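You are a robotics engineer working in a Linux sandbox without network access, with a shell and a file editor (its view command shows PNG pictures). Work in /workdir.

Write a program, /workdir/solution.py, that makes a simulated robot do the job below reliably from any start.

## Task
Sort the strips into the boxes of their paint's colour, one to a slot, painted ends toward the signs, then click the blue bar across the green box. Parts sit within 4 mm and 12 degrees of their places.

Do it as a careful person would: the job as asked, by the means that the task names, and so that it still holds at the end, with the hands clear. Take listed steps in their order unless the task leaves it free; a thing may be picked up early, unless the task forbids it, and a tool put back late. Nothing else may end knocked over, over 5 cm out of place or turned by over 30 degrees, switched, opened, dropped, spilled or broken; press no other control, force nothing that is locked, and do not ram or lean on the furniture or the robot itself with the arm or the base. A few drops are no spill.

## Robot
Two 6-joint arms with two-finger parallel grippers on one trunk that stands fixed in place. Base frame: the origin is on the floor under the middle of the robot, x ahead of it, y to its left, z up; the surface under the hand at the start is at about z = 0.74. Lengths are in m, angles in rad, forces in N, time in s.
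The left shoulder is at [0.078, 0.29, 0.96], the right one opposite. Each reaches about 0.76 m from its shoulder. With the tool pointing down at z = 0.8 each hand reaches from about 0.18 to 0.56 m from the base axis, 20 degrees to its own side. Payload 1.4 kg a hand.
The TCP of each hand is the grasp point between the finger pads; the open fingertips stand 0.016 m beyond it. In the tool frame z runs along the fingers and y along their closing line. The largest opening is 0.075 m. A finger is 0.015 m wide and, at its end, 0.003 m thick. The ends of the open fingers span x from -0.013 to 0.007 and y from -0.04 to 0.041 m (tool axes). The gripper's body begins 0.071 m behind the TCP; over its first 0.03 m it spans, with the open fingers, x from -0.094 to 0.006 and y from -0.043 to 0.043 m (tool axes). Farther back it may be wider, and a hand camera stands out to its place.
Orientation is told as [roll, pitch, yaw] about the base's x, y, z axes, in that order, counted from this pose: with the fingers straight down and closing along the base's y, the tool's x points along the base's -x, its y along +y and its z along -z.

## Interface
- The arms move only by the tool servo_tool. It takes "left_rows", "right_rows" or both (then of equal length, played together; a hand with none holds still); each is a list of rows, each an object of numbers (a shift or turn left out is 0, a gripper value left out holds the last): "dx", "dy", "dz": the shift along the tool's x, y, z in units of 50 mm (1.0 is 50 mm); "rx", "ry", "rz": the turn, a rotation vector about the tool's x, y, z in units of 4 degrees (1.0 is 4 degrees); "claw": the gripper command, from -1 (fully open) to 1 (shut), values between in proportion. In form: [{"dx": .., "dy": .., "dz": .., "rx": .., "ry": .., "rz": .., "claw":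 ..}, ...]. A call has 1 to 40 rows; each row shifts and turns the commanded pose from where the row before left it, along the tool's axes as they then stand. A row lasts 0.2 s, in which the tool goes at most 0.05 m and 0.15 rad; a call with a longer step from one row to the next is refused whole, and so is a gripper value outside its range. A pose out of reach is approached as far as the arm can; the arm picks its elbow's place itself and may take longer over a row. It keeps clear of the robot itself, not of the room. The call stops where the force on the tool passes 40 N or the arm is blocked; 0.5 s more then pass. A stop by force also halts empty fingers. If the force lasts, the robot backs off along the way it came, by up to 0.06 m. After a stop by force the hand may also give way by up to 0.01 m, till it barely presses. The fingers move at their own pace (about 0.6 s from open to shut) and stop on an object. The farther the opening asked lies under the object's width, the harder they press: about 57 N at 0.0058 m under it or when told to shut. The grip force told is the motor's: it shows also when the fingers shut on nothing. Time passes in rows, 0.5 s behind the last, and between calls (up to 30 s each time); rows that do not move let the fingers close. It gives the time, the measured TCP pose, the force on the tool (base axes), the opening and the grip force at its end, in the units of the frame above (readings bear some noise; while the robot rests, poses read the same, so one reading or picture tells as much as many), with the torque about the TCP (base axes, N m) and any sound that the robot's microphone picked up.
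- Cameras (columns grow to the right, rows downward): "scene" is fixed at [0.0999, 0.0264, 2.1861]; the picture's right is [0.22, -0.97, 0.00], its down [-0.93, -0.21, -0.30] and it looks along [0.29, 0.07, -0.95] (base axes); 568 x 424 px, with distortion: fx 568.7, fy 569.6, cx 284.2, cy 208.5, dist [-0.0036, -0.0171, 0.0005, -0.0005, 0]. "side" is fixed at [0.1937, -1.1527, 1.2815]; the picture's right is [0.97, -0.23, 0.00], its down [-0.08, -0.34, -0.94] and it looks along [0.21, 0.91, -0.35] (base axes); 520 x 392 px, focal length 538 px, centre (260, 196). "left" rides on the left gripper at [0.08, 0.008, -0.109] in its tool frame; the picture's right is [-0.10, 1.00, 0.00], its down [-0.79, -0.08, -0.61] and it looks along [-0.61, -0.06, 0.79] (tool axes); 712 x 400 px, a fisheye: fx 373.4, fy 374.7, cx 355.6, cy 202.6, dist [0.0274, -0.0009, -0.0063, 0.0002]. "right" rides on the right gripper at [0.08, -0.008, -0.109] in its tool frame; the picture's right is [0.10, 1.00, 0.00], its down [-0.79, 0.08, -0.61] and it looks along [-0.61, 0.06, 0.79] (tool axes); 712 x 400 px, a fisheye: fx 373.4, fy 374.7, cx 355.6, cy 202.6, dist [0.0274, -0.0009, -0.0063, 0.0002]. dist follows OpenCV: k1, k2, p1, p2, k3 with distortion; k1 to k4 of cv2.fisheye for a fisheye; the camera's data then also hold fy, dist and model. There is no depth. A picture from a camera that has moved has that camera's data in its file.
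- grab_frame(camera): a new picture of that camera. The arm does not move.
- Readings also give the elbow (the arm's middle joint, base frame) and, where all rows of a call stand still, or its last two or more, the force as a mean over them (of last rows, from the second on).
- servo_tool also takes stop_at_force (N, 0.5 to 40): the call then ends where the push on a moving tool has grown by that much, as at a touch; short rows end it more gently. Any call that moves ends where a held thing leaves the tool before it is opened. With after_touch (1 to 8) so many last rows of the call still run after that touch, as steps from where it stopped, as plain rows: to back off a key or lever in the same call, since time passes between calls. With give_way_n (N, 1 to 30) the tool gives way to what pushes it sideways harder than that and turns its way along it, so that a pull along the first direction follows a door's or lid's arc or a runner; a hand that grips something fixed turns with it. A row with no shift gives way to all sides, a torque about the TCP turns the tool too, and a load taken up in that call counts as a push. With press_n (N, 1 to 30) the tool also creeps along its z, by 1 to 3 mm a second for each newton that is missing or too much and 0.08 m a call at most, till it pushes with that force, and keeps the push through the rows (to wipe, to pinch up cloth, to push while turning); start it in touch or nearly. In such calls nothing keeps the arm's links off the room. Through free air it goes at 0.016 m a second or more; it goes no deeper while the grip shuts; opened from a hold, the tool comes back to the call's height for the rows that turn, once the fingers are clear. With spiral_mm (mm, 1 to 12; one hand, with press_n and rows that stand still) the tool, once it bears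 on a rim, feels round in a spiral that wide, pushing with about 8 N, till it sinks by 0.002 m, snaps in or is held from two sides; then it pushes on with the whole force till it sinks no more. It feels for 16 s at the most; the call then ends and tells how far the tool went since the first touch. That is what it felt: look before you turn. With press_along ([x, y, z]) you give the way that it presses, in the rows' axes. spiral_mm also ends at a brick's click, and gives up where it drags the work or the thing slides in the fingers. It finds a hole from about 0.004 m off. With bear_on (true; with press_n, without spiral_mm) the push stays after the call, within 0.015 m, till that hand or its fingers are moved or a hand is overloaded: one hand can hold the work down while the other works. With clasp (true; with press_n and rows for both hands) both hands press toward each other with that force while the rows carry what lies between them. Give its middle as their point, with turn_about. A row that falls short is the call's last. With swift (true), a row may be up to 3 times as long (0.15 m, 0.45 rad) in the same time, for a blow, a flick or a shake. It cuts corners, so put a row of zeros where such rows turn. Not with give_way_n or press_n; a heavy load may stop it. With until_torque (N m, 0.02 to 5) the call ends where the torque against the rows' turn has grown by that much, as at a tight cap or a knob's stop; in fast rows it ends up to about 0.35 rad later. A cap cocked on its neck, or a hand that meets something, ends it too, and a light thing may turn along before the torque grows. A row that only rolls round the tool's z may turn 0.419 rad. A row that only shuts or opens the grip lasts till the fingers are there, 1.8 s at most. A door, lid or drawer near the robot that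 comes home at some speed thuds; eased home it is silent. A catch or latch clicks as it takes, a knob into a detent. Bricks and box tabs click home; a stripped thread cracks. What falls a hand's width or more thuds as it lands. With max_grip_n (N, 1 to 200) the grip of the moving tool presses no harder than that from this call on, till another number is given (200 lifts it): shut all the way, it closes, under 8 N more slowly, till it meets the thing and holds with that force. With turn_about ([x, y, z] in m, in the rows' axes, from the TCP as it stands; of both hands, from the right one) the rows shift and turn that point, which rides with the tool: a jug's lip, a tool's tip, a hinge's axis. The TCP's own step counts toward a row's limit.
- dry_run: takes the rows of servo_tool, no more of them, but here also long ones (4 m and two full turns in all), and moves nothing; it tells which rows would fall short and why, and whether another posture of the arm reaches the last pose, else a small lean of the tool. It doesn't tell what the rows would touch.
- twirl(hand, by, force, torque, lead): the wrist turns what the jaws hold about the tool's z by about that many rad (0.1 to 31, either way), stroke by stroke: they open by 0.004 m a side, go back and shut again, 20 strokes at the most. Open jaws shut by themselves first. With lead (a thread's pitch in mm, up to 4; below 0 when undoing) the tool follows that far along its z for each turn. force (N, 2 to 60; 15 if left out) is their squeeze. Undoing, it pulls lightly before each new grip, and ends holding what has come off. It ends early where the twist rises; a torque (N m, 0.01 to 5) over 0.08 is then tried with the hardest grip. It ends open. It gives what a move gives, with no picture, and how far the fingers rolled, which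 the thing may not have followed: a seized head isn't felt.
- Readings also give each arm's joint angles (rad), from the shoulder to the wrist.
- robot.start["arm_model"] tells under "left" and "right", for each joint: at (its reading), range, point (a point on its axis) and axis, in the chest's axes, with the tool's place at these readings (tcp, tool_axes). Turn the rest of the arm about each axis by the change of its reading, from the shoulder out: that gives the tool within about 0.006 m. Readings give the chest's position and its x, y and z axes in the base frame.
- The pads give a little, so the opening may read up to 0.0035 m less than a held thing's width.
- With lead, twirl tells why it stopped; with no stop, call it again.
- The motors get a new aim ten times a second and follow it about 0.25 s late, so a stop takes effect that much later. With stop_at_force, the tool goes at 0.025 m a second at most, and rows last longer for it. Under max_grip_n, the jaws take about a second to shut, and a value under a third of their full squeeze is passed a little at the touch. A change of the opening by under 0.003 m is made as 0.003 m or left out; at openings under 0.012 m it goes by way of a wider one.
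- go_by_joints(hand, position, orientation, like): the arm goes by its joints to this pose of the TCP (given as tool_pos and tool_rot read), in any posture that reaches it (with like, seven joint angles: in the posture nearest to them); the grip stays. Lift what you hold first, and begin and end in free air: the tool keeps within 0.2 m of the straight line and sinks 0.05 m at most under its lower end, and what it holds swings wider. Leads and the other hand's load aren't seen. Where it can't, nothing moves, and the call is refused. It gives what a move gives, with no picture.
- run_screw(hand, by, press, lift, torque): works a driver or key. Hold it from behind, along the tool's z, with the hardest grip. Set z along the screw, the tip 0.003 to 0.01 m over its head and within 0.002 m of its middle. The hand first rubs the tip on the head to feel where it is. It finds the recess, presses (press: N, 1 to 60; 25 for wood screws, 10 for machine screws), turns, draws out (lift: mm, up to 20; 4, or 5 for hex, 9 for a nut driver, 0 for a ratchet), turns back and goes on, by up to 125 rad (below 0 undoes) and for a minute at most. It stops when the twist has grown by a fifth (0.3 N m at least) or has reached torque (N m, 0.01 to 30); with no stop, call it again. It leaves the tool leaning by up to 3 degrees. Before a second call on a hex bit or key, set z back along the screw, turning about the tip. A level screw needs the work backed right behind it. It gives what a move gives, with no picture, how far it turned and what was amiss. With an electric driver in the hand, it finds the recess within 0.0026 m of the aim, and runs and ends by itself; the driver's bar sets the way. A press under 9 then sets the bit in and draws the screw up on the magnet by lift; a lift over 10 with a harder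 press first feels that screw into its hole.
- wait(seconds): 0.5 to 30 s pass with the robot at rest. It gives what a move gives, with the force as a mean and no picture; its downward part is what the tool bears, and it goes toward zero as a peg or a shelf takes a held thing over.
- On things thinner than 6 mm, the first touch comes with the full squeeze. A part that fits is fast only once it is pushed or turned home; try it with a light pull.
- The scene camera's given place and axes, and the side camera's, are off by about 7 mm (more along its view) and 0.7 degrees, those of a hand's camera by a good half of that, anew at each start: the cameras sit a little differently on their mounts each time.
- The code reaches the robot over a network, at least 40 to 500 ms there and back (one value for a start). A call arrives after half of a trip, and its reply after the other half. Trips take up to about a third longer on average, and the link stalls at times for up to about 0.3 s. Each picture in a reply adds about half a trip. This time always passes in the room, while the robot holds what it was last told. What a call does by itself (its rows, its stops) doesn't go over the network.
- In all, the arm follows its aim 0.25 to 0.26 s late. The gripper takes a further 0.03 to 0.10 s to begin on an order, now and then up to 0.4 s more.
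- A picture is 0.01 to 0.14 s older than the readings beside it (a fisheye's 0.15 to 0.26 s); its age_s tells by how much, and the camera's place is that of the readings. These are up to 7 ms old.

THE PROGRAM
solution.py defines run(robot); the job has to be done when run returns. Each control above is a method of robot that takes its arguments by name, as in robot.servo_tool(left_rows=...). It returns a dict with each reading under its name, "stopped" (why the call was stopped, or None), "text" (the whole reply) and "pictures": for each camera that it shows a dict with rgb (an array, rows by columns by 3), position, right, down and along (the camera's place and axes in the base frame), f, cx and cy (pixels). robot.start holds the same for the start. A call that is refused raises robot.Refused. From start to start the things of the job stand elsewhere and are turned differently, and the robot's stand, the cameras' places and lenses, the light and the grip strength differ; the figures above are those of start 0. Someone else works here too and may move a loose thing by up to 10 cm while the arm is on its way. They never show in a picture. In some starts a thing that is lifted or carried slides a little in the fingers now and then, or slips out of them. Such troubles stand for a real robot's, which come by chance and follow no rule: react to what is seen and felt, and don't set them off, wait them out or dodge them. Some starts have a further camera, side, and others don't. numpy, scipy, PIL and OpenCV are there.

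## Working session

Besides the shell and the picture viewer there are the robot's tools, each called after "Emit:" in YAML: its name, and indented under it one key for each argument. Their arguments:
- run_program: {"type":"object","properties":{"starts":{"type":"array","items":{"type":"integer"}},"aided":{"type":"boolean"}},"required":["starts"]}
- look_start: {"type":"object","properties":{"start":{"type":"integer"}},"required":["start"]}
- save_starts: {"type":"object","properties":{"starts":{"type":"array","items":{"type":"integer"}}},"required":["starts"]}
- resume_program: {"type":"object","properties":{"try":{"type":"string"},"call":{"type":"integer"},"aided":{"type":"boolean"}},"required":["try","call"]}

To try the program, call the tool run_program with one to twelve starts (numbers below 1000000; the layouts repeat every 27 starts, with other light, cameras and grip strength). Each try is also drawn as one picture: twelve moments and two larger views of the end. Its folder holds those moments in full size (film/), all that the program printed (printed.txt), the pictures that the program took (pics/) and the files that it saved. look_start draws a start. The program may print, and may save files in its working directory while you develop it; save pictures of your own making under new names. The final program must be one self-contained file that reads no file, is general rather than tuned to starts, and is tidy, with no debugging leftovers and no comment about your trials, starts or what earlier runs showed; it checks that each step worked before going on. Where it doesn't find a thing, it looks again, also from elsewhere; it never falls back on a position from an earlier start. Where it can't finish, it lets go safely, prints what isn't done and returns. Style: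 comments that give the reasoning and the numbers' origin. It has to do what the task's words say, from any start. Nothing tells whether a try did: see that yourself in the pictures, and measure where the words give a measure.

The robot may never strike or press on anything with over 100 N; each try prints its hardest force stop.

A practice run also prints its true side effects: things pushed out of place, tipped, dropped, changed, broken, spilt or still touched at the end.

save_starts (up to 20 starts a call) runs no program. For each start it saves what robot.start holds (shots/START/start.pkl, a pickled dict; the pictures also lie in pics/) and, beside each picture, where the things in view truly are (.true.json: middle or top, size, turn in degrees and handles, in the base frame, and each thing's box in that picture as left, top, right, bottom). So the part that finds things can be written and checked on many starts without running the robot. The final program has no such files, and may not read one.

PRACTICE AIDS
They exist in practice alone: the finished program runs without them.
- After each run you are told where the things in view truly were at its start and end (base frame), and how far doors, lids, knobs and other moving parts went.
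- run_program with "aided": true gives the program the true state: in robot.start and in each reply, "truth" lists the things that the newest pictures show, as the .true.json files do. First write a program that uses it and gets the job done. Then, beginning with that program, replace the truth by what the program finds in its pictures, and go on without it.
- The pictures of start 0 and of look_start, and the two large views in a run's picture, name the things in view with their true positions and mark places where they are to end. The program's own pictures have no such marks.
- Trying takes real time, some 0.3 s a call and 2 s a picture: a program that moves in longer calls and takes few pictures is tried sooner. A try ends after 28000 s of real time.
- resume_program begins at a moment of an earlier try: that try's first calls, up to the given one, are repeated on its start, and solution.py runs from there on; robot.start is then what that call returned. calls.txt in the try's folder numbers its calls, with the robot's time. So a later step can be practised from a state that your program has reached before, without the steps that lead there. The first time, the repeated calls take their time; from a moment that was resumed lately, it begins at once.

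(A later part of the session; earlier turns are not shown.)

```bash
        arm.move(at(1, 0, 0), speed=0.02, free=False)
        look()
        note('seat', arm.miss(at(0, 0, 0), carry(arm.held, BAR_ENDS), self.seat(arm)).ravel() * 1000, arm.force)
        arm.press(10, 9 * MM)
        look()
        note('seat', arm.miss(at(0, 0, 0), carry(arm.held, BAR_ENDS), self.seat(arm)).ravel() * 1000, arm.force)
        arm.relax()
        arm.held = None
        arm.grip(BAR_OPENING)
        arm.move(raised(arm.tool, 30 * MM), speed=0.05)

    def inspect(self, arm):
        view = arm.look()
        blue = cv2.dilate(view.only_blue().image.max(2), np.ones((5, 5))) > 10
        bar, share = self.see(view, self.seat(arm), spread([3, 3, 3], [3, 1.5, 1]))
        view.blind |= blue
        self.table.see_boxes(arm, view)
        off = carry(inverse(self.seat(arm)) @ bar, BAR_ENDS) - BAR_ENDS
        note('bar sits', share, off.ravel() * 1000, to_step(inverse(self.seat(arm)) @ bar)[3] / DEG)

    def click(self, arm):
        for roll, tilt, back in product((0, 5, 10, 15, 20, 25, 30), (15, 25, 35), (0,)):
            tool = self.seat(arm) @ shift(z=BEAM * MM) @ hold(back * MM, 0, tilt * DEG, -arm.side * -roll * DEG)
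            if arm.ease(tool) > 0.02:
                break
        note('click', roll, tilt)
        arm.move(raised(tool, 25 * MM), opening=0, speed=0.08)
        self.inspect(arm)
        arm.move(raised(tool, 4 * MM), speed=0.04)
        arm.press(34, 30 * MM)
        arm.move(raised(tool, 30 * MM), speed=0.05, opening=WIDE_OPEN)

    def fit(self):
        table = self.table
        arm, *plan = self.plan_fetch(next(self.find()))
        self.take(arm, *plan)
        arm.move(shift(-0.16) @ arm.tool, speed=0.15)
        self.see_held(arm, arm.look(), spread([4, 2, 2], [4, 2, 2]))
        placer, back, tilt, roll = self.plan_place()
        bar = table.put_down(arm, table.free_place(arm, placer, hold(back, 5 * MM, tilt), BAR_MIDDLE * MM))
        if placer.ease(bar @ hold(back, 5 * MM, tilt)) < 0:
            note('BAD')
        self.take(placer, bar, back, tilt, 0)
        self.place(placer, roll)
        self.inspect(placer)
        self.click(placer)
        self.inspect(placer)
        for yaw in (0.6, 1.2):
            try:
                table.look_from(placer, self.seat(placer), 0.07, 0, 0.04, yaw * placer.side)
                self.inspect(placer)
            except Trouble:
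                pass
        table.park(placer)
E
python - <<'E'
p='/workdir/src/d_arm.py';s=open(p).read()
s=s.replace('''    def play(self''','''    def find_mount(self, view):
        """The camera sits a little askew on the hand: the open fingers in its picture tell how."""
        view.blind[:] = False
        fingers, share = fit(view, finger_shape(self.opening), self.tool, spread(4, 0.4))
        note('mount', self.name, share, to_step(inverse(self.tool) @ fingers) * 1000)
        if share < 0.7:
            return False
        self.mount = inverse(fingers) @ view.camera
        view.camera = self.tool @ self.mount
        view.blind = finger_shadow(view, self.tool, self.opening)
        return True

    def play(self''')
open(p,'w').write(s)
p='/workdir/src/c_shapes.py';s=open(p).read()
s=s.replace('''def boxes_shape(''','''def paint_seen(view, rack):
    """For each slot, colour and end (far, near): how many points of that paint show."""
    colours = view.colours()
    points = np.array([[[(end * x, y, RACK_SEAT + 6) for x in range(48, 82, 3)]
                        for end in (1, -1)] for y in RACK_SLOTS]).reshape(16, -1, 3) * MM
    pixels, shown = view.pixels(rack, points), view.shows(rack, points)
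    return np.stack([(sample(colours[colour], pixels) * shown).sum(1).reshape(8, 2)
                     for colour in BOXES], 1)


def paint_named(votes):
    """A slot's colour, and whether its painted end points ahead."""
    colour, end = np.unravel_index(np.argmax(votes), votes.shape)
    return list(BOXES)[colour], end == 0


def boxes_shape(''')
open(p,'w').write(s)
E
cat > dev/t_bar.py <<'E'


def run(robot):
    table = Table(robot)
    table.survey()
    Bar(table).fit()
E
./build.sh dev/t_bar.py; cat > dev/t14.py <<'E'
from har import *
import time
out=pickle.load(open('lay4.pkl','rb'))
class R:start=pickle.load(open('../shots/0/start.pkl','rb'))
T=lambda p,z:shift(p[0],p[1],TABLE+z)@turn(yaw=p[2])
for k,(b,rk,bar) in out.items():
    t=Table(R);b=np.array([round((b[0]+.005-.01)/.05)*.05+.01,b[1],0]);t.boxes={a:T(b,.0055) for a in t.arms};t.rack={a:T(r,0) for a,r in zip(t.arms,rk)}
    B=Bar(t);S._TXT.clear();t0=time.time()
    try:
        arm,bb,back,tilt,roll=B.plan_fetch(T(bar,.016));p=B.plan_place();arm.held=inverse(hold(back,.005,tilt,roll if abs(roll)>.35 else 0))
        t.free_place(arm,p[0],hold(p[1],.005,p[2]),.016)
    except Trouble as e:print(e)
    print(k,[x.split('] ',1)[1].replace('np.float64','') for x in S._TXT],round(time.time()-t0,1))
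E
cd dev; python t14.py
```

```text
left hand would fall short: row 12, 13, 14, 15, 16, 17, 18, 19, 20, 21, 22, 23 (row 12: the arm would meet the robot's body; short by 0.006 m and 0.0 rad; no clear posture reaches the last pose from here)
0 ["plan (-18.4, ('left', 45, 27, -14, 20))", 'place plan left 40 22 0', 'free place [310.    10.47] -90.0 0.79'] 0.7
1 ["plan ((-63.42894801403067), ('left', 90, 38, -18, -4))", 'place plan left 40 22 0', 'free place [ 320.   -129.08] -90.0 0.76'] 1.2
2 ["plan (-33.0, ('left', 45, 20, 30, 71))", 'place plan left 40 22 0', 'free place [330.   -79.96] -90.0 0.62'] 1.0
3 ["plan (-30.0, ('left', 30, 20, 28, 25))", 'place plan left 40 30 0', 'free place [ 330.   -178.84] -90.0 0.62'] 0.9
4 ["plan ((-33.80097409211861), ('left', 80, 33, 12, 7))", 'place plan left 40 22 0', 'free place [290.   -79.67] -105.0 0.77'] 1.1
5 ["plan (-42.0, ('left', 30, 20, 40, 67))", 'place plan left 40 22 0', 'free place [350.   -59.34] -90.0 0.38'] 1.1
6 ["plan (-17.4, ('left', 90, 27, -10, 24))", 'place plan left 40 22 0', 'free place [290.   -97.38] -90.0 0.89'] 0.7
7 ["plan (-8.6, ('left', 90, 33, 0, 15))", 'place plan left 40 22 0', 'free place [280.  -44.1] -90.0 0.62'] 0.7
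8 ["plan (-16.0, ('left', 90, 20, -10, 15))", 'place plan left 40 22 0', 'free place [290.   -69.99] -90.0 0.91'] 0.7
9 ["plan (-21.0, ('left', 45, 20, -18, 23))", 'place plan left 40 22 0', 'free place [290.   -30.47] -90.0 0.91'] 0.7
10 ["plan ((-75.15312171209918), ('left', 90, 20, 34, -4))", 'place plan left 40 36 0', 'free place [380. -29.] -90.0 0.62'] 1.3
11 ["plan (-2.0, ('left', 30, 20, 0, 37))", 'place plan left 40 22 0', 'free place [ 280.   -101.18] -90.0 0.62'] 0.5
12 ["plan (-3.0, ('left', 45, 20, 0, 20))", 'place plan left 40 22 0', 'free place [320.    -1.92] -90.0 0.87'] 0.5
13 ["plan (-11.6, ('left', 90, 38, 2, 16))", 'place plan left 40 22 0', 'free place [ 270.   -141.09] -90.0 0.76'] 0.8
14 ["plan ((-29.473211023897136), ('left', 90, 38, 6, 7))", 'place plan left 40 30 0', 'free place [ 320.   -172.35] -90.0 0.76'] 0.9
15 ["plan (-36.266666666666666, ('left', 70, 12, -30, 24))", 'place plan left 40 30 0', 'free place [290.   -30.36] -75.0 0.46'] 1.0
16 ["plan ((-25.150868178158202), ('left', 90, 27, -16, 13))", 'place plan left 40 22 0', 'free place [290.   -99.05] -90.0 0.89'] 0.8
17 ["plan (-16.0, ('left', 30, 20, 14, 64))", 'place plan left 40 30 0', 'free place [290.   -55.51] -90.0 0.88'] 0.7
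18 ["plan ((-45.32824880471832), ('left', 90, 33, -20, 6))", 'place plan left 55 36 0', 'free place [ 320.  -101.2] -90.0 0.86'] 1.0
19 ["plan ((-59.25809401839538), ('left', 45, 27, 18, -4))", 'place plan left 40 30 0', 'free place [290.   -88.23] -90.0 1.01'] 1.5
20 ["plan (-25.6, ('left', 90, 38, 16, 38))", 'place plan left 40 36 0', 'free place [ 320.   -159.68] -90.0 0.76'] 0.9
21 ["plan (-27.6, ('left', 90, 38, -18, 24))", 'place plan left 40 22 0', 'free place [ 270.  -159.7] -90.0 0.76'] 0.9
22 ["plan (-27.4, ('left', 60, 27, -22, 15))", 'place plan left 40 22 0', 'free place [ 290.   -150.92] -75.0 0.77'] 0.8
23 ["plan ((-43.798386743356986), ('left', 45, 20, 40, 14))", 'place plan right 40 36 -8', 'free place [ 390.   -118.27] -45.0 0.25'] 1.3
24 ["plan (-6.066666666666666, ('left', 70, 27, 0, 17))", 'place plan left 40 22 0', 'free place [290.   -70.15] -90.0 0.89'] 0.6
25 ["plan (-36.06666666666666, ('left', 70, 27, -30, 17))", 'place plan left 40 22 0', 'free place [340.   -61.12] -75.0 0.67'] 1.0
26 ["plan (-24.666666666666668, ('left', 70, 20, -20, 15))", 'place plan left 40 22 0', 'free place [290.   -31.77] -90.0 0.88'] 0.8
```

```bash
cd /workdir; ls; wc -l src/*.py; cat build.sh; cat dev/wrap.py; cat dev/t_bar.py; cat dev/t_run.py
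```

```text
build.sh
dev
old
pics
runs
shots
solution.py
src
start0
tools.py
v
  124 src/a_geo.py
  280 src/b_vision.py
  176 src/c_shapes.py
  164 src/d_arm.py
  243 src/e_job.py
  211 src/f_strips.py
  193 src/g_bar.py
 1391 total
#!/bin/bash
# build.sh [extra files]: the source parts plus the logging wrapper
cd /workdir; cat src/[a-z]_*.py "$@" dev/wrap.py > solution.py; python -c "import solution"


# ---- development wrapper
import pickle as _pk, traceback as _tb
np.set_printoptions(precision=4, suppress=True, linewidth=200)
_LOG = []
_TXT = []
def note(*a):
    _TXT.append('[%d %.0f] ' % (_Proxy.npic, _Proxy.time) + ' '.join(str(np.round(x, 2)) if isinstance(x, (np.ndarray, float, np.floating)) else str(x) for x in a))
class _Proxy:
    npic = 0; time = 0
    def __init__(s, r):
        s._r = r; s.start = r.start; s.Refused = r.Refused; _LOG.append(('start', {}, r.start))
    def __getattr__(s, n):
        f = getattr(s._r, n)
        def g(**k):
            r = f(**k); d = dict(r)
            if d.get('pictures'):
                _Proxy.npic += 1
                d['pictures'] = {c: dict(p, rgb=cv2.imencode('.png', p['rgb'])[1]) for c, p in d['pictures'].items()}
            _Proxy.time = r.get('time', _Proxy.time)
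            if r.get('stopped') or 'out of reach' in r.get('text', ''): note('STOP', r.get('stopped'), [l for l in r['text'].split('\n') if 'reach' in l])
            for key in r:
                if 'sound' in key or 'hear' in key: note('SOUND', key, r[key])
            if n == 'servo_tool':
                extra = [l for l in r['text'].split('\n') if not l.startswith(('left_', 'right_', 'time', 'chest'))]
                if extra: note('TEXT', str(extra)[:300])
            _LOG.append((n, k, d)); return r
        return g
_run = run
def run(robot):
    try:
        _run(_Proxy(robot))
    except BaseException:
        note(_tb.format_exc()); print(_tb.format_exc()[-600:])
    finally:
        open('notes.txt', 'w').write('\n'.join(_TXT) + '\n'); _pk.dump(_LOG, open('log.pkl', 'wb'))


def run(robot):
    table = Table(robot)
    table.survey()
    Bar(table).fit()


def run(robot):
    job = Job(robot)
    job.survey()
    job.sort_strips()
    job.park(job.working)
```

```bash
cd /workdir; cat src/a_geo.py src/b_vision.py
```

```text
"""Sort the strips into their boxes, then click the blue bar across the green box.

The arm's readings are off by millimetres and degrees, and a slot leaves 2 mm of play.  So every
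fine move is steered by the hand's own camera: the edges of a known shape (fingers, rack, boxes,
strip, bar) are fitted to the picture, which gives that thing's pose relative to the fingers.

Poses are 4 x 4 matrices in metres.  Shapes are given in millimetres, as measured in hand-camera
pictures.  A strip's and the bar's x runs along them, z is up.
"""
from copy import copy
from itertools import product

import cv2
import numpy as np
from scipy.ndimage import gaussian_filter1d
from scipy.optimize import least_squares
from scipy.spatial.transform import Rotation

MM = 0.001
DEG = np.pi / 180
TABLE = 0.74


# ---------------------------------------------------------------------------------- geometry

def pose(rotation=np.eye(3), position=(0, 0, 0)):
    result = np.eye(4)
    result[:3, :3], result[:3, 3] = rotation, position
    return result


def shift(x=0.0, y=0.0, z=0.0):
    return pose(position=(x, y, z))


def turn(roll=0.0, pitch=0.0, yaw=0.0):
    return pose(Rotation.from_euler("xyz", [roll, pitch, yaw]).as_matrix())


def raised(frame, height):
    return shift(z=height) @ frame


def inverse(frame):
    return pose(frame[:3, :3].T, -frame[:3, :3].T @ frame[:3, 3])


def carry(frame, points):
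    return np.asarray(points) @ frame[:3, :3].T + frame[:3, 3]


def from_step(step):
    """A pose from six numbers: a shift and a rotation vector."""
    return pose(Rotation.from_rotvec(step[3:]).as_matrix(), step[:3])


def to_step(frame):
    return np.r_[frame[:3, 3], Rotation.from_matrix(frame[:3, :3]).as_rotvec()]


def heading(frame):
    return np.arctan2(frame[1, 0], frame[0, 0])


def wrapped(angle):
    return (angle + np.pi) % (2 * np.pi) - np.pi


def between(start, end, length, angle):
    """Poses on the straight way from start (left out) to end, in steps of at most this size."""
    step = to_step(inverse(start) @ end)
    count = int(max(np.linalg.norm(step[:3]) / length, np.linalg.norm(step[3:]) / angle)) + 1
    return [start @ from_step(step * (i + 1) / count) for i in range(count)]


# ---------------------------------------------------------------------------------- kinematics

DOWN = pose(np.diag([-1.0, 1.0, -1.0]))  # the tool with its fingers straight down
# Link lengths and joint ranges from robot.start["arm_model"].  The joints are counted here as:
# swing, shoulder, elbow (0 is straight), wrist pitch, wrist side and wrist roll.
SHOULDER = np.array([0.06, 0.30, 0.96])
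SHOULDER_OUT, UPPER_ARM, FOREARM, WRIST = 0.020, 0.264, 0.2523, 0.0737
WRIST_TO_TCP = np.array([0.0434, 0.0, 0.1665])
# The ranges are cut by 0.04 rad, and the elbow stays bent by 0.2 rad, which costs 3 mm of reach.
LOWEST = np.array([-2.5, -1.49, 0.20, -1.25, -1.49, -2.02])
HIGHEST = np.array([2.5, 2.02, 2.77, 1.73, 1.49, 2.02])


def joints_for(tool, side, least_bend=0.0):
    """The joint angles for a tool pose, and the reach to spare (negative if out of reach)."""
    along = tool[:3, 2]
    wrist = carry(tool, -WRIST_TO_TCP) - SHOULDER * [1, side, 1]
    swing = np.arctan2(wrist[1], wrist[0])
    outward = np.array([np.cos(swing), np.sin(swing), 0])
    across = np.array([-outward[1], outward[0], 0])
    pitch = np.arctan2(-along @ outward, -along[2])
    out = wrist @ outward + WRIST * np.sin(pitch) - SHOULDER_OUT
    up = wrist[2] + WRIST * np.cos(pitch)
    span = np.hypot(out, up)
    elbow = np.arccos(np.clip((span ** 2 - UPPER_ARM ** 2 - FOREARM ** 2)
                              / (2 * UPPER_ARM * FOREARM), -1, np.cos(least_bend)))
    shoulder = np.arctan2(out, up) - np.arctan2(FOREARM * np.sin(elbow),
                                                UPPER_ARM + FOREARM * np.cos(elbow))
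    ahead = np.cross(along, across)
    roll = np.arctan2(-ahead @ tool[:3, 1], -ahead @ tool[:3, 0])
    angles = [swing, shoulder, elbow, np.pi + pitch - shoulder - elbow,
              np.arcsin(np.clip(along @ across, -1, 1)), roll]
    return np.array(angles), UPPER_ARM + FOREARM - span


def tool_for(angles, side):
    swing, shoulder, elbow, wrist, lean, roll = angles
    pitch = shoulder + elbow + wrist - np.pi
    links = np.array([UPPER_ARM, FOREARM, -WRIST])
    slopes = [shoulder, shoulder + elbow, pitch]
    return (shift(*SHOULDER * [1, side, 1]) @ turn(yaw=swing)
            @ shift(SHOULDER_OUT + links @ np.sin(slopes), 0, links @ np.cos(slopes))
            @ turn(lean, pitch) @ turn(yaw=roll) @ DOWN @ shift(*WRIST_TO_TCP))


def tilted(tilt, roll=0.0):
    """The tool with its fingers leaning ahead by tilt, and rolled about the line ahead."""
    return turn(roll=roll) @ turn(pitch=-tilt) @ DOWN


# ---------------------------------------------------------------------------------- pictures

class View:
    """A picture, its lens and the camera's pose."""

    def __init__(self, picture, camera=None):
        self.rgb = picture["rgb"]
        self.image = cv2.GaussianBlur(self.rgb.astype(np.float32), (0, 0), 0.5)
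        self.focal = np.array([picture["f"], picture.get("fy", picture["f"])])
        self.centre = np.array([picture["cx"], picture["cy"]])
        self.dist = np.array(picture.get("dist", [0.0] * 5))
        self.fisheye = picture.get("model") == "fisheye"
        if camera is None:
            axes = np.array([picture["right"], picture["down"], picture["along"]]).T
            camera = pose(Rotation.from_matrix(axes).as_matrix(), picture["position"])
        self.camera = camera
        self.blind = np.zeros(self.rgb.shape[:2], bool)  # where the hand itself is in the way

    def project(self, points):
        """Pixels of points in the camera's frame, by OpenCV's lens models."""
        flat, depth, k = points[..., :2], points[..., 2:], self.dist
        if self.fisheye:
            radius = np.linalg.norm(flat, axis=-1, keepdims=True) + 1e-12
            angle = np.arctan2(radius, depth)
            flat = flat / radius * angle * np.polyval([*k[::-1], 1], angle ** 2)
        else:
            flat = flat / np.maximum(depth, 1e-3)
            square = np.minimum((flat ** 2).sum(-1, keepdims=True), 1.5)
            flat = flat * np.polyval([k[4], k[1], k[0], 1], square)
        return flat * self.focal + self.centre

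    def pixels(self, frame, points):
        return self.project(carry(inverse(self.camera) @ frame, points))

    def shows(self, frame, points):
        """Which of the points lie in the picture and not behind the hand."""
        pixels = np.round(self.pixels(frame, points)).astype(int)
        limit = np.array(self.blind.shape[::-1]) - 4
        inside = ((pixels > 3) & (pixels < limit)).all(-1)
        ahead = carry(inverse(self.camera) @ frame, points)[..., 2] > 0.02
        pixels = np.clip(pixels, 0, limit)
        return inside & ahead & ~self.blind[pixels[..., 1], pixels[..., 0]]

    def balanced(self):
        """The image without the colour cast that its greys show."""
        top = self.image.max(2)
        grey = (top - self.image.min(2) < 0.25 * top) & (top > 30) & (top < 200)
        cast = np.median(self.image[grey], 0) if grey.any() else np.ones(3)
        return (self.image * cast.mean() / cast).astype(np.float32)

    def colours(self):
        """Masks of the job's colours."""
        hue, rich, light = cv2.split(cv2.cvtColor(self.balanced() / 255, cv2.COLOR_RGB2HSV))
        hue = (hue + 60) % 360 - 60
        return {name: ((hue > h0) & (hue < h1) & (rich > r0) & (rich <= r1) & (light > 0.07))
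                .astype(np.float32) for name, (h0, h1, r0, r1) in HUES.items()}

    def only_blue(self):
        """This view with all else blacked out, so that the bar's shadow makes no edge."""
        image, view = self.balanced(), copy(self)
        blueness = (image[..., 2] - image[..., :2].max(2)) / (image[..., 2] + 20)
        view.image = image * np.clip((blueness - 0.07) / 0.13, 0, 1)[..., None]
        return view


# Hue (degrees) and saturation of each material, with room for the cameras' differences.
HUES = {"yellow": (38, 68, 0.55, 1), "green": (95, 165, 0.30, 1), "red": (-20, 9, 0.55, 1),
        "brown": (2, 32, 0.22, 0.65), "blue": (205, 245, 0.42, 1)}


def sample(image, pixels):
    """The image's values at a two-dimensional array of pixels."""
    pixels = pixels.astype(np.float32)
    return cv2.remap(image, pixels[..., 0], pixels[..., 1], cv2.INTER_LINEAR)


class Shape:
    """Sample points along a thing's straight edges, and the blocks that can hide them."""

    def __init__(self):
        # A row holds a point, the edge's direction, the side that is lighter, and a weight.
        self.rows = np.zeros((0, 10))
        self.blocks = np.zeros((0, 2, 3))

    def edge(self, start, end, lighter=(0, 0, 0), weight=1.0, spacing=4.0):
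        start, way = np.array(start, float), np.subtract(end, start)
        length = np.linalg.norm(way)
        count = max(1, round(length / spacing))
        parts = 0.5 + ((np.arange(count) + 0.5) / count - 0.5) * max(0.5, 1 - 1.6 / length)
        rest = np.tile([*way / length, *lighter, weight], (count, 1))
        self.rows = np.r_[self.rows, np.c_[(start + parts[:, None] * way) * MM, rest]]

    def face(self, x0, x1, y0, y1, z, sides="xXyY", lighter=1, **style):
        """Edges of a level face, which is lit from above; lighter=-1 if it is a hole in one."""
        for side, start, end, inward in (("x", (x0, y0, z), (x0, y1, z), (lighter, 0, 0)),
                                         ("X", (x1, y0, z), (x1, y1, z), (-lighter, 0, 0)),
                                         ("y", (x0, y0, z), (x1, y0, z), (0, lighter, 0)),
                                         ("Y", (x0, y1, z), (x1, y1, z), (0, -lighter, 0))):
            if side in sides:
                self.edge(start, end, inward, **style)

    def block(self, x0, x1, y0, y1, z0, z1):
        # Shrunk a little, so that it doesn't hide its own edges.
        corners = np.array([[x0, y0, z0], [x1, y1, z1]]) + [[0.3], [-0.3]]
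        self.blocks = np.r_[self.blocks, corners[None] * MM]

    def seen(self, view, frame):
        """The rows that the view can show with the thing at this pose."""
        rows = self.rows[view.shows(frame, self.rows[:, :3])]
        points = rows[:, None, :3]
        sight = (inverse(frame) @ view.camera)[:3, 3] - points + 1e-9
        low, high = (self.blocks[:, 0] - points) / sight, (self.blocks[:, 1] - points) / sight
        enter, leave = np.minimum(low, high).max(2), np.maximum(low, high).min(2)
        return rows[~((enter < leave) & (leave > 0) & (enter < 1)).any(1)]


class Crossings:
    """The picture's edge strength on short lines across each visible sample point of a shape."""

    def __init__(self, view, shape, frame, reach):
        rows = shape.seen(view, frame)
        if len(rows) < 8:  # too little in view: a weightless stand-in keeps the sums defined
            rows = shape.rows[:8] * np.r_[np.ones(9), 0]
        self.view, self.points, self.weight = view, rows[:, :3], rows[:, 9]
        self.pixels = view.pixels(frame, self.points)
        along = view.pixels(frame, self.points + 1e-4 * rows[:, 3:6]) - self.pixels
        along /= np.linalg.norm(along, axis=1, keepdims=True) + 1e-12
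        self.normal = along[:, ::-1] * [-1, 1]
        lighter = np.sign(self.across(frame, self.points + 1e-4 * rows[:, 6:9]))
        steps = np.arange(-reach - 1, reach + 1.01, 0.5)
        line = self.pixels[:, None] + steps[:, None] * self.normal[:, None]
        colour = sum(sample(view.image, line + k * along[:, None]) for k in (-1.2, 0, 1.2)) / 3
        light, white = colour.max(2), colour.min(2)
        slope = np.linalg.norm(colour[:, 4:] - colour[:, :-4], axis=2) / 2
        # Bare metal counts as lighter than paint if it is clearly whiter.
        wrong_way = (((light[:, 4:] - light[:, :-4]) * lighter[:, None] < 0)
                     & ((white[:, 4:] - white[:, :-4]) * lighter[:, None] < 12))
        self.steps = steps[2:-2]
        self.slope = np.where(wrong_way, 0.25, 1) * slope / (light.mean(1, keepdims=True) + 30)
        middle = self.slope[:, 1:-1]
        is_peak = (middle >= self.slope[:, :-2]) & (middle > self.slope[:, 2:])
        self.peaks = np.pad(middle * is_peak, ((0, 0), (1, 1)))

    def across(self, frame, points):
        return ((self.view.pixels(frame, points) - self.pixels) * self.normal).sum(1)

    def gains(self, frame):
        """How far each point moves across its edge for a small step of the thing."""
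        now = self.across(frame, self.points)
        gain = np.stack([(self.across(frame, self.points + 1e-5 * axis) - now) / 1e-5
                         for axis in np.eye(3)], 1)
        return np.c_[gain, np.cross(self.points, gain)]

    def nearest(self):
        """For each point the offset of the best edge near it, and how much to trust that."""
        nearness = np.exp(-(self.steps / self.steps[-1]) ** 2)
        k = np.argmax(np.sqrt(self.peaks) * nearness, 1).clip(1, len(self.steps) - 2)
        i = np.arange(len(k))
        before, at, after = (self.slope[i, k + j] for j in (-1, 0, 1))
        fraction = np.clip((before - after) / np.minimum(before - 2 * at + after, -1e-9), -1, 1)
        return self.steps[k] + fraction / 4, self.weight * clearness(self.peaks[i, k])

    def share(self, within=1.0):
        """The share of the points that have an edge within so many pixels."""
        offset, trust = self.nearest()
        return trust[abs(offset) < within].sum() / (self.weight.sum() + 1e-9)


def clearness(slope):
    """0 for the slope that grain gives, 1 for a plain edge."""
    return np.clip((slope - 0.015) / 0.05, 0, 1)


def spread(position, angle):
    """Six doubts from one or three in mm and one or three in degrees."""
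    return np.r_[np.ones(3) * position * MM, np.ones(3) * angle * DEG]


def fit(view, shape, guess, doubt):
    """The thing's pose near a guess, and the share of its edges that are found there.

    doubt holds how far the guess may be off, along and about the thing's axes.  Many poses within
    it climb toward the picture's edges; the best one is then refined by least squares.
    """
    reach = 30
    cut = Crossings(view, shape, guess, reach)
    gains, stiffness = cut.gains(guess), np.diag(1 / doubt ** 2)
    pull = gains @ np.linalg.inv(gains.T * cut.weight @ gains + stiffness)
    steps = np.random.default_rng(0).normal(size=(150, 6)) * doubt
    steps[0] = 0

    def at(table):
        columns = np.round(2 * (steps @ gains.T + reach)).astype(int).clip(0, 4 * reach)
        return table[np.arange(len(gains)), columns] * cut.weight

    for blur in (3, 2, 1.2):
        smeared = gaussian_filter1d(clearness(cut.peaks), 2 * blur, axis=1, mode="constant")
        merit = np.log(5 * blur * smeared + 0.25)
        uphill = np.gradient(merit, 0.5, axis=1) * blur ** 2
        for _ in range(8):
            steps = steps + 2 * at(uphill) @ pull
    best = np.argmax(at(merit).sum(1) - ((steps / doubt) ** 2).sum(1) / 2)
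    return refine(view, shape, guess @ from_step(steps[best]), guess, doubt)


def refine(view, shape, frame, guess, doubt, reaches=(5, 3, 2, 2)):
    stiffness = np.diag(0.3 / doubt ** 2)  # an edge is good to about half a pixel
    for reach in reaches:
        cut = Crossings(view, shape, frame, reach)
        offset, trust = cut.nearest()
        for _ in range(3):
            miss, gains = cut.across(frame, cut.points) - offset, cut.gains(frame)
            weighted = gains.T * trust / (1 + (4 * miss / reach) ** 2)
            strain = stiffness @ to_step(inverse(guess) @ frame)
            frame = frame @ from_step(-np.linalg.solve(weighted @ gains + stiffness,
                                                       weighted @ miss + strain))
    return frame, Crossings(view, shape, frame, 2).share()


def search(view, shape, guess):
    """As fit, for a guess that is centimetres and degrees off: sweeps the shape over 100 pixels."""
    image = cv2.GaussianBlur(view.image, (0, 0), 1.4)
    dx, dy = cv2.Sobel(image, -1, 1, 0) / 8, cv2.Sobel(image, -1, 0, 1) / 8
    edges = np.stack([np.linalg.norm(dx * np.cos(a) + dy * np.sin(a), axis=2)
                      for a in np.arange(8) * np.pi / 8]) / (image.max(2) + 30)
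    edges = np.minimum(edges, 0.06)
    edges -= 0.7 * edges.mean(0)
    cut = Crossings(view, shape, guess, 1)
    points, normal = carry(inverse(view.camera) @ guess, cut.points[::3]), cut.normal[::3]
    way = np.round(np.arctan2(normal[:, 1], normal[:, 0]) * 8 / np.pi).astype(int) % 8
    sweep = np.mgrid[-50:51:2.5, -50:51:2.5].reshape(2, -1).T / view.focal[0]
    found = []
    for twist in (-0.06, -0.03, 0, 0.03, 0.06):
        turns = Rotation.from_rotvec(np.c_[sweep, np.full(len(sweep), twist)]).as_matrix()
        pixels = view.project(points @ turns.transpose(0, 2, 1)).round().astype(int)
        pixels = pixels.clip(0, np.array(view.blind.shape[::-1]) - 1)
        best = np.argmax(edges[way, pixels[..., 1], pixels[..., 0]] @ cut.weight[::3])
        turned = view.camera @ pose(turns[best]) @ inverse(view.camera) @ guess
        found.append(fit(view, shape, turned, spread(7, 1.5)))
    return best_in_row(view, shape, best_of(found), (-2, -1, 1, 2))


def best_of(results):
    return max(results, key=lambda result: result[1])


def best_in_row(view, shape, result, slots=(-1, 1)):
    """Combs repeat with every slot, so a fit has to beat its neighbours."""
    return best_of([result] + [fit(view, shape, result[0] @ shift(y=count * PITCH * MM),
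                                   spread(3, 1)) for count in slots])


def spot(view, patches, height, yaws, area):
    """Find a level pattern of coloured patches: its pose, good to a centimetre, and its score.

    A patch is (colour, half length, y from, y to); the 20 mm around it count against it.
    """
    cell = 3 * MM
    x, y = np.mgrid[area[0]:area[1]:cell, area[2]:area[3]:cell]
    ground = np.stack([x, y, np.full_like(x, TABLE + height * MM)], -1)
    pixels, shown = view.pixels(np.eye(4), ground), view.shows(np.eye(4), ground)
    colours = view.colours()
    maps = [sample(colours[patch[0]], pixels) * shown for patch in patches]
    size = max(np.hypot(length, max(-y0, y1)) for _, length, y0, y1 in patches) // 3 + 10
    u, v = np.mgrid[-size:size + 1, -size:size + 1] * 3
    best = (None, -np.inf)
    for yaw in yaws:
        along, aside = u * np.cos(yaw) + v * np.sin(yaw), v * np.cos(yaw) - u * np.sin(yaw)
        score = 0
        for ground_map, (_, length, y0, y1) in zip(maps, patches):
            outside = np.maximum.reduce([abs(along) - length, y0 - aside, aside - y1]) / 3
            patch, around = np.clip(0.5 - outside, 0, 1), np.clip(7 - outside, 0, 1)
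            kernel = (2 * patch - around) / patch.sum() / len(patches)
            score = score + cv2.filter2D(ground_map, -1, kernel, borderType=cv2.BORDER_CONSTANT)
        peak = np.unravel_index(np.argmax(score), score.shape)
        if score[peak] > best[1]:
            best = (shift(x[peak], y[peak], TABLE) @ turn(yaw=yaw), score[peak])
    return best
```

```bash
cd /workdir; cat src/c_shapes.py src/d_arm.py
```

```text
# ---------------------------------------------------------------------------------- the things

HALF_STRIP, STRIP_HEIGHT, BORDER = 86, 12, 41  # the paint begins at the border
PITCH, COMB = 22, 56  # from slot to slot, and from the middle to each of the two combs
RACK_SLOTS = (3.5 - np.arange(8)) * PITCH
RACK_SEAT = 26  # height of a strip's middle in a rack
BOXES = {"yellow": (163, 4), "green": (0, 8), "red": (-163, 4)}  # y of the middle, slots
BOX_SLOTS = {colour: y + ((count - 1) / 2 - np.arange(count)) * PITCH
             for colour, (y, count) in BOXES.items()}
BOX_FOOT = 5.5  # the boxes' frame lies this far above the table, in their mounting plate
BOX_SEAT, RIM, NOTCH, SIGN = 21, 35, 27.3, 60
BOX_PATCHES = [(colour, 90, y - 11 * count - 10, y + 11 * count + 10)
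               for colour, (y, count) in BOXES.items()]
RACK_PATCHES = [("brown", 80, -90, 90)]
HALF_BAR, BAR_SIDE, BEAM, BAR_MIDDLE = 102, 11.1, 8.4, 16.2  # half sizes; its middle's height on legs
BAR_PATCHES = [("blue", 101, -10, 10)]
# What the hand has to keep clear of, as x from, x to, y from, y to and height.
BOX_BULK = [(-104, 104, -221, 221, 2), (-91, 91, -218, 218, RIM),
            *((90, 93, y - 43, y + 43, SIGN) for y, _ in BOXES.values())]
RACK_BULK = [(-95, 60, -93, 93, 9), (-87, 87, -92, 92, 32)]
BODY_BULK = [(-200, 175, -500, 500, 860)]  # the robot's own frame, as dry_run tells it

# Corners of the finger at +y, counted from its inner face: the tip's edge, the inner face's back
# and front edges, the outer outline, and points that close its shadow in the picture.
FINGER = np.array([[5.6, 0, 16.5], [6.0, 2.1, 16.6], [-6.1, -0.4, 12.7], [-42.6, 1.6, -29.6],
                   [7.0, -0.3, 9.0], [7.8, 3.4, -57.9], [7.2, 3.0, 13.2], [7.4, 7.5, -12.7],
                   [7.6, 25.0, -55.0], [7.8, 24.8, -64.1], [7, 25, -90], [7, 0, -90],
                   [-50, 0, -60], [-2, 0, 17]])
TIP = FINGER[0] * MM  # the lowest corner of a finger that leans ahead
# Balls (x, y, z, radius) that enclose the fingers when they are 35 mm apart, the gripper's body,
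# the wrist and the camera.  Measured in side-camera pictures.
HAND = np.array([(x, side * y, z, radius) for side in (1, -1) for x, y, z, radius in (
    (2, 19, 12, 4), (-3, 21, -8, 8), (0, 27, -30, 8), (0, 34, -52, 10), (-35, 24, -35, 8),
    (-45, 34, -55, 10), (-85, 34, -62, 10), (0, 38, -80, 10), (-45, 38, -80, 10), (-88, 38, -80, 10))]
    + [(-43, 0, -120, 30), (-43, 0, -170, 35), (45, 0, -118, 12), (88, 0, -120, 22)]) * MM


def clearance(frame, bulk, points):
    """How far each point lies from a thing's blocks."""
    bulk, points = np.array(bulk) * MM, carry(inverse(frame), points)[..., None, :]
    low, high = np.c_[bulk[:, [0, 2]], -np.ones(len(bulk))], bulk[:, [1, 3, 4]]
    return np.linalg.norm(points - np.clip(points, low, high), axis=-1).min(-1)


def finger_corners(opening):
    return [(FINGER + [0, opening / MM / 2, 0]) * [1, side, 1] for side in (1, -1)]


def finger_shape(opening):
    shape = Shape()
    for corner in finger_corners(opening):
        for start, end, weight, spacing in ((0, 1, 3, 0.5), (2, 3, 1, 2), (4, 5, 0.3, 2),
                                            (6, 7, 1, 1), (7, 8, 1, 1), (8, 9, 0.5, 1)):
            shape.edge(corner[start], corner[end], weight=weight, spacing=spacing)
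    return shape


def finger_shadow(view, tool, opening):
    """The pixels that the fingers and the gripper's rail cover."""
    mask = np.zeros(view.blind.shape, np.uint8)
    for corners in finger_corners(opening):
        pixels = view.pixels(tool, corners * MM).round().astype(np.int32)
        for part in ([0, 1, 2, 3, 4, 5, 6, 7, 13], [3, 5, 7, 8, 9, 10, 11, 12]):
            cv2.fillConvexPoly(mask, cv2.convexHull(pixels[part]), 1)
    mask[int(view.pixels(tool, [7 * MM, 0, -60 * MM])[1]):] = 1
    return cv2.dilate(mask, np.ones((7, 7))) > 0


def add_combs(shape, slots, y0, y1, foot, top, mouth):
    for x in (-COMB, COMB):
        shape.block(x - 4, x + 4, y0, y1, 0, top - 4)
        shape.edge((x - 4, y0, foot), (x - 4, y1, foot), (-1, 0, 0), weight=0.4)
        for start, end in zip(np.r_[slots + mouth, y0], np.r_[y1, slots - mouth]):
            shape.face(x - 4, x + 4, start, end, top, "xX")
            shape.face(x - 4, x + 4, start, end, top, "yY", spacing=3)


def add_strip(shape, y, z):
    """A strip on edge.  Only its top shows well: the sides mirror what is around them."""
    top = z + STRIP_HEIGHT / 2
    shape.face(-HALF_STRIP, HALF_STRIP, y - 1.1, y + 1.1, top, "yY")
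    shape.block(-HALF_STRIP, HALF_STRIP, y - 1.1, y + 1.1, top - STRIP_HEIGHT, top)


def strip_shape(ends=False):
    """One strip; if asked, with its ends and the border of its paint, which lies toward +x."""
    shape = Shape()
    add_strip(shape, 0, 0)
    if ends:
        shape.face(-HALF_STRIP, HALF_STRIP, -1.1, 1.1, 6, "xX", weight=3, spacing=0.5)
        shape.edge((BORDER, -1.1, 6), (BORDER, 1.1, 6), weight=3, spacing=0.5)
    return shape


def near_end(view, strip, within=4.5):
    """How far along the strip its bare end shows from where it should, and how plainly.

    The end face mirrors its surroundings, but the top is always whiter than it.  The face's lower
    edge lies 7 mm away in the picture; only on the dark table may the search reach that far.
    """
    offsets = np.arange(-within, within, 0.1)
    points = np.stack(np.broadcast_arrays(offsets - HALF_STRIP, [[-0.4], [0], [0.4]], 6), -1)
    white = sample(view.image, view.pixels(strip, points * MM)).mean(0).min(1)
    rise = gaussian_filter1d(np.log(white + 30), 3, order=1) * 10
    return offsets[np.argmax(rise)] * MM, rise.max()


def bar_shape():
    shape = Shape()
    shape.face(-HALF_BAR, HALF_BAR, -BAR_SIDE, BAR_SIDE, BEAM, "yY")
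    shape.face(-HALF_BAR, HALF_BAR, -BAR_SIDE, BAR_SIDE, BEAM, "xX", spacing=1.5)
    shape.face(-HALF_BAR, HALF_BAR, -BAR_SIDE, BAR_SIDE, -BEAM, "yY", lighter=0, weight=0.5)
    shape.face(-HALF_BAR, HALF_BAR, -BAR_SIDE, BAR_SIDE, -BAR_MIDDLE, "xX", lighter=0, spacing=2)
    shape.block(-HALF_BAR, HALF_BAR, -BAR_SIDE, BAR_SIDE, -BEAM, BEAM)
    for x in (-HALF_BAR, HALF_BAR):
        shape.block(*sorted((x, x * 0.97)), -BAR_SIDE, BAR_SIDE, -BAR_MIDDLE, BEAM)
        for y in (-BAR_SIDE, BAR_SIDE):
            shape.edge((x, y, -BAR_MIDDLE), (x, y, BEAM), spacing=3)
    return shape


def rack_shape(filled):
    shape = Shape()
    shape.face(-94.7, 60, -92.2, 92.2, 8.6, "xyY", lighter=0)
    add_combs(shape, RACK_SLOTS, -91, 91, 8.6, 29.3, 3.45)
    for y in filled:
        add_strip(shape, y, RACK_SEAT)
    return shape


def paint_seen(view, rack):
    """For each slot, colour and end (far, near): how many points of that paint show."""
    colours = view.colours()
    points = np.array([[[(end * x, y, RACK_SEAT + 6) for x in range(48, 82, 3)]
                        for end in (1, -1)] for y in RACK_SLOTS]).reshape(16, -1, 3) * MM
    pixels, shown = view.pixels(rack, points), view.shows(rack, points)
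    return np.stack([(sample(colours[colour], pixels) * shown).sum(1).reshape(8, 2)
                     for colour in BOXES], 1)


def paint_named(votes):
    """A slot's colour, and whether its painted end points ahead."""
    colour, end = np.unravel_index(np.argmax(votes), votes.shape)
    return list(BOXES)[colour], end == 0


def boxes_shape(filled=()):
    shape = Shape()
    inner, outer = 88, 90.4
    for colour, (y, count) in BOXES.items():
        near, far = 11 * count + 7, 11 * count + 10.2
        shape.face(-outer, outer, y - far, y + far, RIM, "xX")
        shape.face(-inner, inner, y - near, y + near, RIM, "xX", lighter=-1)
        walls = [(-inner, inner, RIM)]
        if colour == "green":
            walls = [(-inner, -12, RIM), (-10.5, 10.5, NOTCH), (12, inner, RIM)]
        for x0, x1, top in walls:
            for y0, y1 in ((y - far, y - near), (y + near, y + far)):
                shape.face(x0, x1, y0, y1, top, "yY")
                shape.block(x0, x1, y0, y1, 0, top)
        for x0, x1, top in ((-outer, -inner, RIM), (inner, outer, RIM), (-outer, outer, 4.4)):
            shape.block(x0, x1, y - far, y + far, 0, top)
        shape.face(-outer, outer, y - far, y + far, 2, lighter=0, weight=0.5)
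        shape.face(-inner, inner, y - near, y + near, 4.4, weight=0.3)
        add_combs(shape, BOX_SLOTS[colour], y - near, y + near, 4.4, 24, 3.15)
        sign = [(outer, y + side * 42.25, z) for side, z in ((1, RIM), (1, SIGN), (-1, SIGN),
                                                             (-1, RIM))]
        for start, end in zip(sign, sign[1:]):
            shape.edge(start, end, weight=0.3)
        shape.block(outer, outer + 2, y - 42.25, y + 42.25, RIM, SIGN)
    shape.face(-104, 104, -220.8, 220.8, 2, weight=0.5)
    for y in filled:
        add_strip(shape, y, BOX_SEAT)
    return shape


# ---------------------------------------------------------------------------------- the arms

# In rad, to either side: how far a link trails its motor's reading (the gears' play), and how far
# the aim has to lead before the link follows (that play and the friction's dead band).
PLAY = np.array([2.4, 1.4, 0.9, 1.1, 1.3, 0.7]) / 1000
LEAD = PLAY + np.array([1.2, 4.5, 4.0, 8.0, 8.5, 8.5]) / 1000
WIDE_OPEN = 75 * MM


class Trouble(Exception):
    """A step did not work out."""


class Moved(Trouble):
    """A thing is not where it was last seen."""


class Dropped(Trouble):
    """The hand has lost what it held."""


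class Arm:
    """One arm and its camera.  Poses given to it and by it are true ones, not readings."""

    def __init__(self, robot, name):
        self.robot, self.name = robot, name
        self.side = 1 if name == "left" else -1
        self.offsets = np.zeros(6)  # true joint angles less the read ones
        self.droop = np.zeros(6)  # how far the joints rest short of their aim, friction apart
        self.lead = np.zeros(6)
        self.angles = np.zeros(6)
        self.read(robot.start)
        self.aim = self.reading
        self.mount = inverse(self.reading) @ View(robot.start["pictures"][name]).camera
        self.held = None  # the pose of what it holds, in the tool's frame

    def read(self, reply):
        self.reply = reply
        self.reading = (shift(*reply[self.name + "_tool_pos"])
                        @ turn(*reply[self.name + "_tool_rot"]) @ DOWN)
        motors = joints_for(self.reading, self.side)[0]
        self.angles = np.clip(self.angles, motors - PLAY, motors + PLAY)
        self.opening = reply[self.name + "_opening"]
        self.force = np.array(reply[self.name + "_force"])

    @property
    def tool(self):
        return tool_for(self.angles + self.offsets, self.side)

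    def angles_for(self, tool):
        return joints_for(tool, self.side, LOWEST[2] + self.offsets[2] + 0.01)[0] - self.offsets

    def ease(self, tool):
        """How far the pose lies within the joints' ranges, in rad; 1 mm of reach counts 0.01."""
        angles, spare = joints_for(tool, self.side)
        angles = angles - self.offsets
        return min(10 * (spare - 8 * MM), *(angles - LOWEST), *(HIGHEST - angles))

    def look(self):
        picture = self.robot.grab_frame(camera=self.name)["pictures"][self.name]
        view = View(picture, self.tool @ self.mount)
        view.blind = finger_shadow(view, self.tool, self.opening)
        return view

    def find_mount(self, view):
        """The camera sits a little askew on the hand: the open fingers in its picture tell how."""
        view.blind[:] = False
        fingers, share = fit(view, finger_shape(self.opening), self.tool, spread(4, 0.4))
        note('mount', self.name, share, to_step(inverse(self.tool) @ fingers) * 1000)
        if share < 0.7:
            return False
        self.mount = inverse(fingers) @ view.camera
        view.camera = self.tool @ self.mount
        view.blind = finger_shadow(view, self.tool, self.opening)
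        return True

    def play(self, aims, opening=None, **options):
        """Send a run of joint aims, and check that the robot went through with them."""
        rows, last = [], self.aim
        for angles in aims:
            # Kept within the ranges, so that the robot's aim stays the one reckoned here.
            aim = tool_for(np.clip(angles, LOWEST, HIGHEST), self.side)
            for goal in between(last, aim, 0.048, 0.14):
                step = to_step(inverse(last) @ goal) / np.repeat([0.05, 4 * DEG], 3)
                rows.append(dict(zip(("dx", "dy", "dz", "rx", "ry", "rz"), step.tolist())))
                last = goal
        if opening is not None:
            rows[0]["claw"] = float(1 - 2 * opening / WIDE_OPEN)
        self.aim = last
        for first in range(0, len(rows), 40):
            reply = self.robot.servo_tool(**{self.name + "_rows": rows[first:first + 40]},
                                          **options)
            self.read(reply)
            stopped = reply["stopped"] or "out of reach" in reply["text"]
            if stopped:
                self.aim, self.lead, self.droop = self.reading, np.zeros(6), np.zeros(6)
            # Shut on a strip the fingers read 1 mm, on nothing 0.
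            if self.held is not None and self.opening < 0.5 * MM:
                self.held = None
                raise Dropped(f"the {self.name} hand is empty")
            if stopped:
                raise Trouble(f"the {self.name} arm was stopped")

    def move(self, *tools, speed=0.2, opening=None, rest=2, free=True):
        """Go straight to each pose in turn (speed in m/s), with the aim leading by the friction."""
        aims, tool, angles = [], self.tool, self.angles
        for goal in tools:
            for step in between(tool, goal, speed / 5, min(0.12, 0.8 * speed)):
                wanted = np.clip(self.angles_for(step), LOWEST, HIGHEST)
                self.lead = np.clip(self.lead + 4 * (wanted - angles), -LEAD, LEAD)
                angles = wanted
                aims.append(angles + self.lead + self.droop)
            aims.append(aims[-1])  # the arm follows 0.25 s late: let it reach the corner
            tool = goal
        self.play(aims[:-1] + aims[-1:] * rest, opening)
        if free and rest:
            self.droop = np.clip(self.droop + 0.35 * (angles - self.angles), -0.03, 0.03)

    def travel(self, goal, *further, **options):
        """A long way, high up.  It leads through the joints' halfway pose, so that the wrist turns
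        the way round that its range allows."""
        halfway = tool_for((self.angles + self.angles_for(goal)) / 2 + self.offsets, self.side)
        halfway[2, 3] = max(self.tool[2, 3], goal[2, 3])
        self.move(halfway, goal, *further, **options)

    def press(self, force, depth=14 * MM, way=(0, 0, -1)):
        """Push the aim on in small steps until the hand is borne with this force, or a click
        sounds.  Says whether one of them came."""
        step = shift(*np.multiply(way, 1.5 * MM))
        goal = self.tool
        for _ in range(int(depth / (1.5 * MM))):
            goal = step @ goal
            wanted = self.angles_for(goal)
            self.lead = np.clip(self.lead + 4 * (wanted - self.angles_for(inverse(step) @ goal)), -LEAD, LEAD)
            self.play([wanted + self.lead + self.droop] * 2)
            note('press', (goal[2, 3] - self.tool[2, 3]) * 1000, self.tool[:3, 3] * 1000, self.force)
            if self.force[2] > force or "click" in self.reply["text"]:
                return True
        return False

    def relax(self):
        """Stop pushing: aim at where the arm is."""
        self.lead = np.zeros(6)
        self.play([self.angles + self.droop] * 2)

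    def grip(self, opening, **options):
        rows = 4 if abs(opening - self.opening) > 20 * MM else 2
        self.play([joints_for(self.aim, self.side)[0]] * rows, opening, **options)

    def rise(self, height, speed=0.2):
        """Go straight up until the fingertips are at this height."""
        self.move(raised(self.tool, max(0, height - carry(self.tool, TIP)[2])), speed=speed, rest=0)

    def miss(self, goal, points, frame=np.eye(4)):
        """How far points of the tool lie from where they would at goal, along the frame's axes."""
        return (carry(self.tool, points) - carry(goal, points)) @ frame[:3, :3]

    def settle(self, goal, points, within, frame=np.eye(4)):
        """Move until the points are this near their goals.  Stick and slip take a few tries."""
        for _ in range(6):
            if (abs(self.miss(goal, points, frame)) <= within).all():
                break
            self.move(goal, speed=0.04, rest=1)
```

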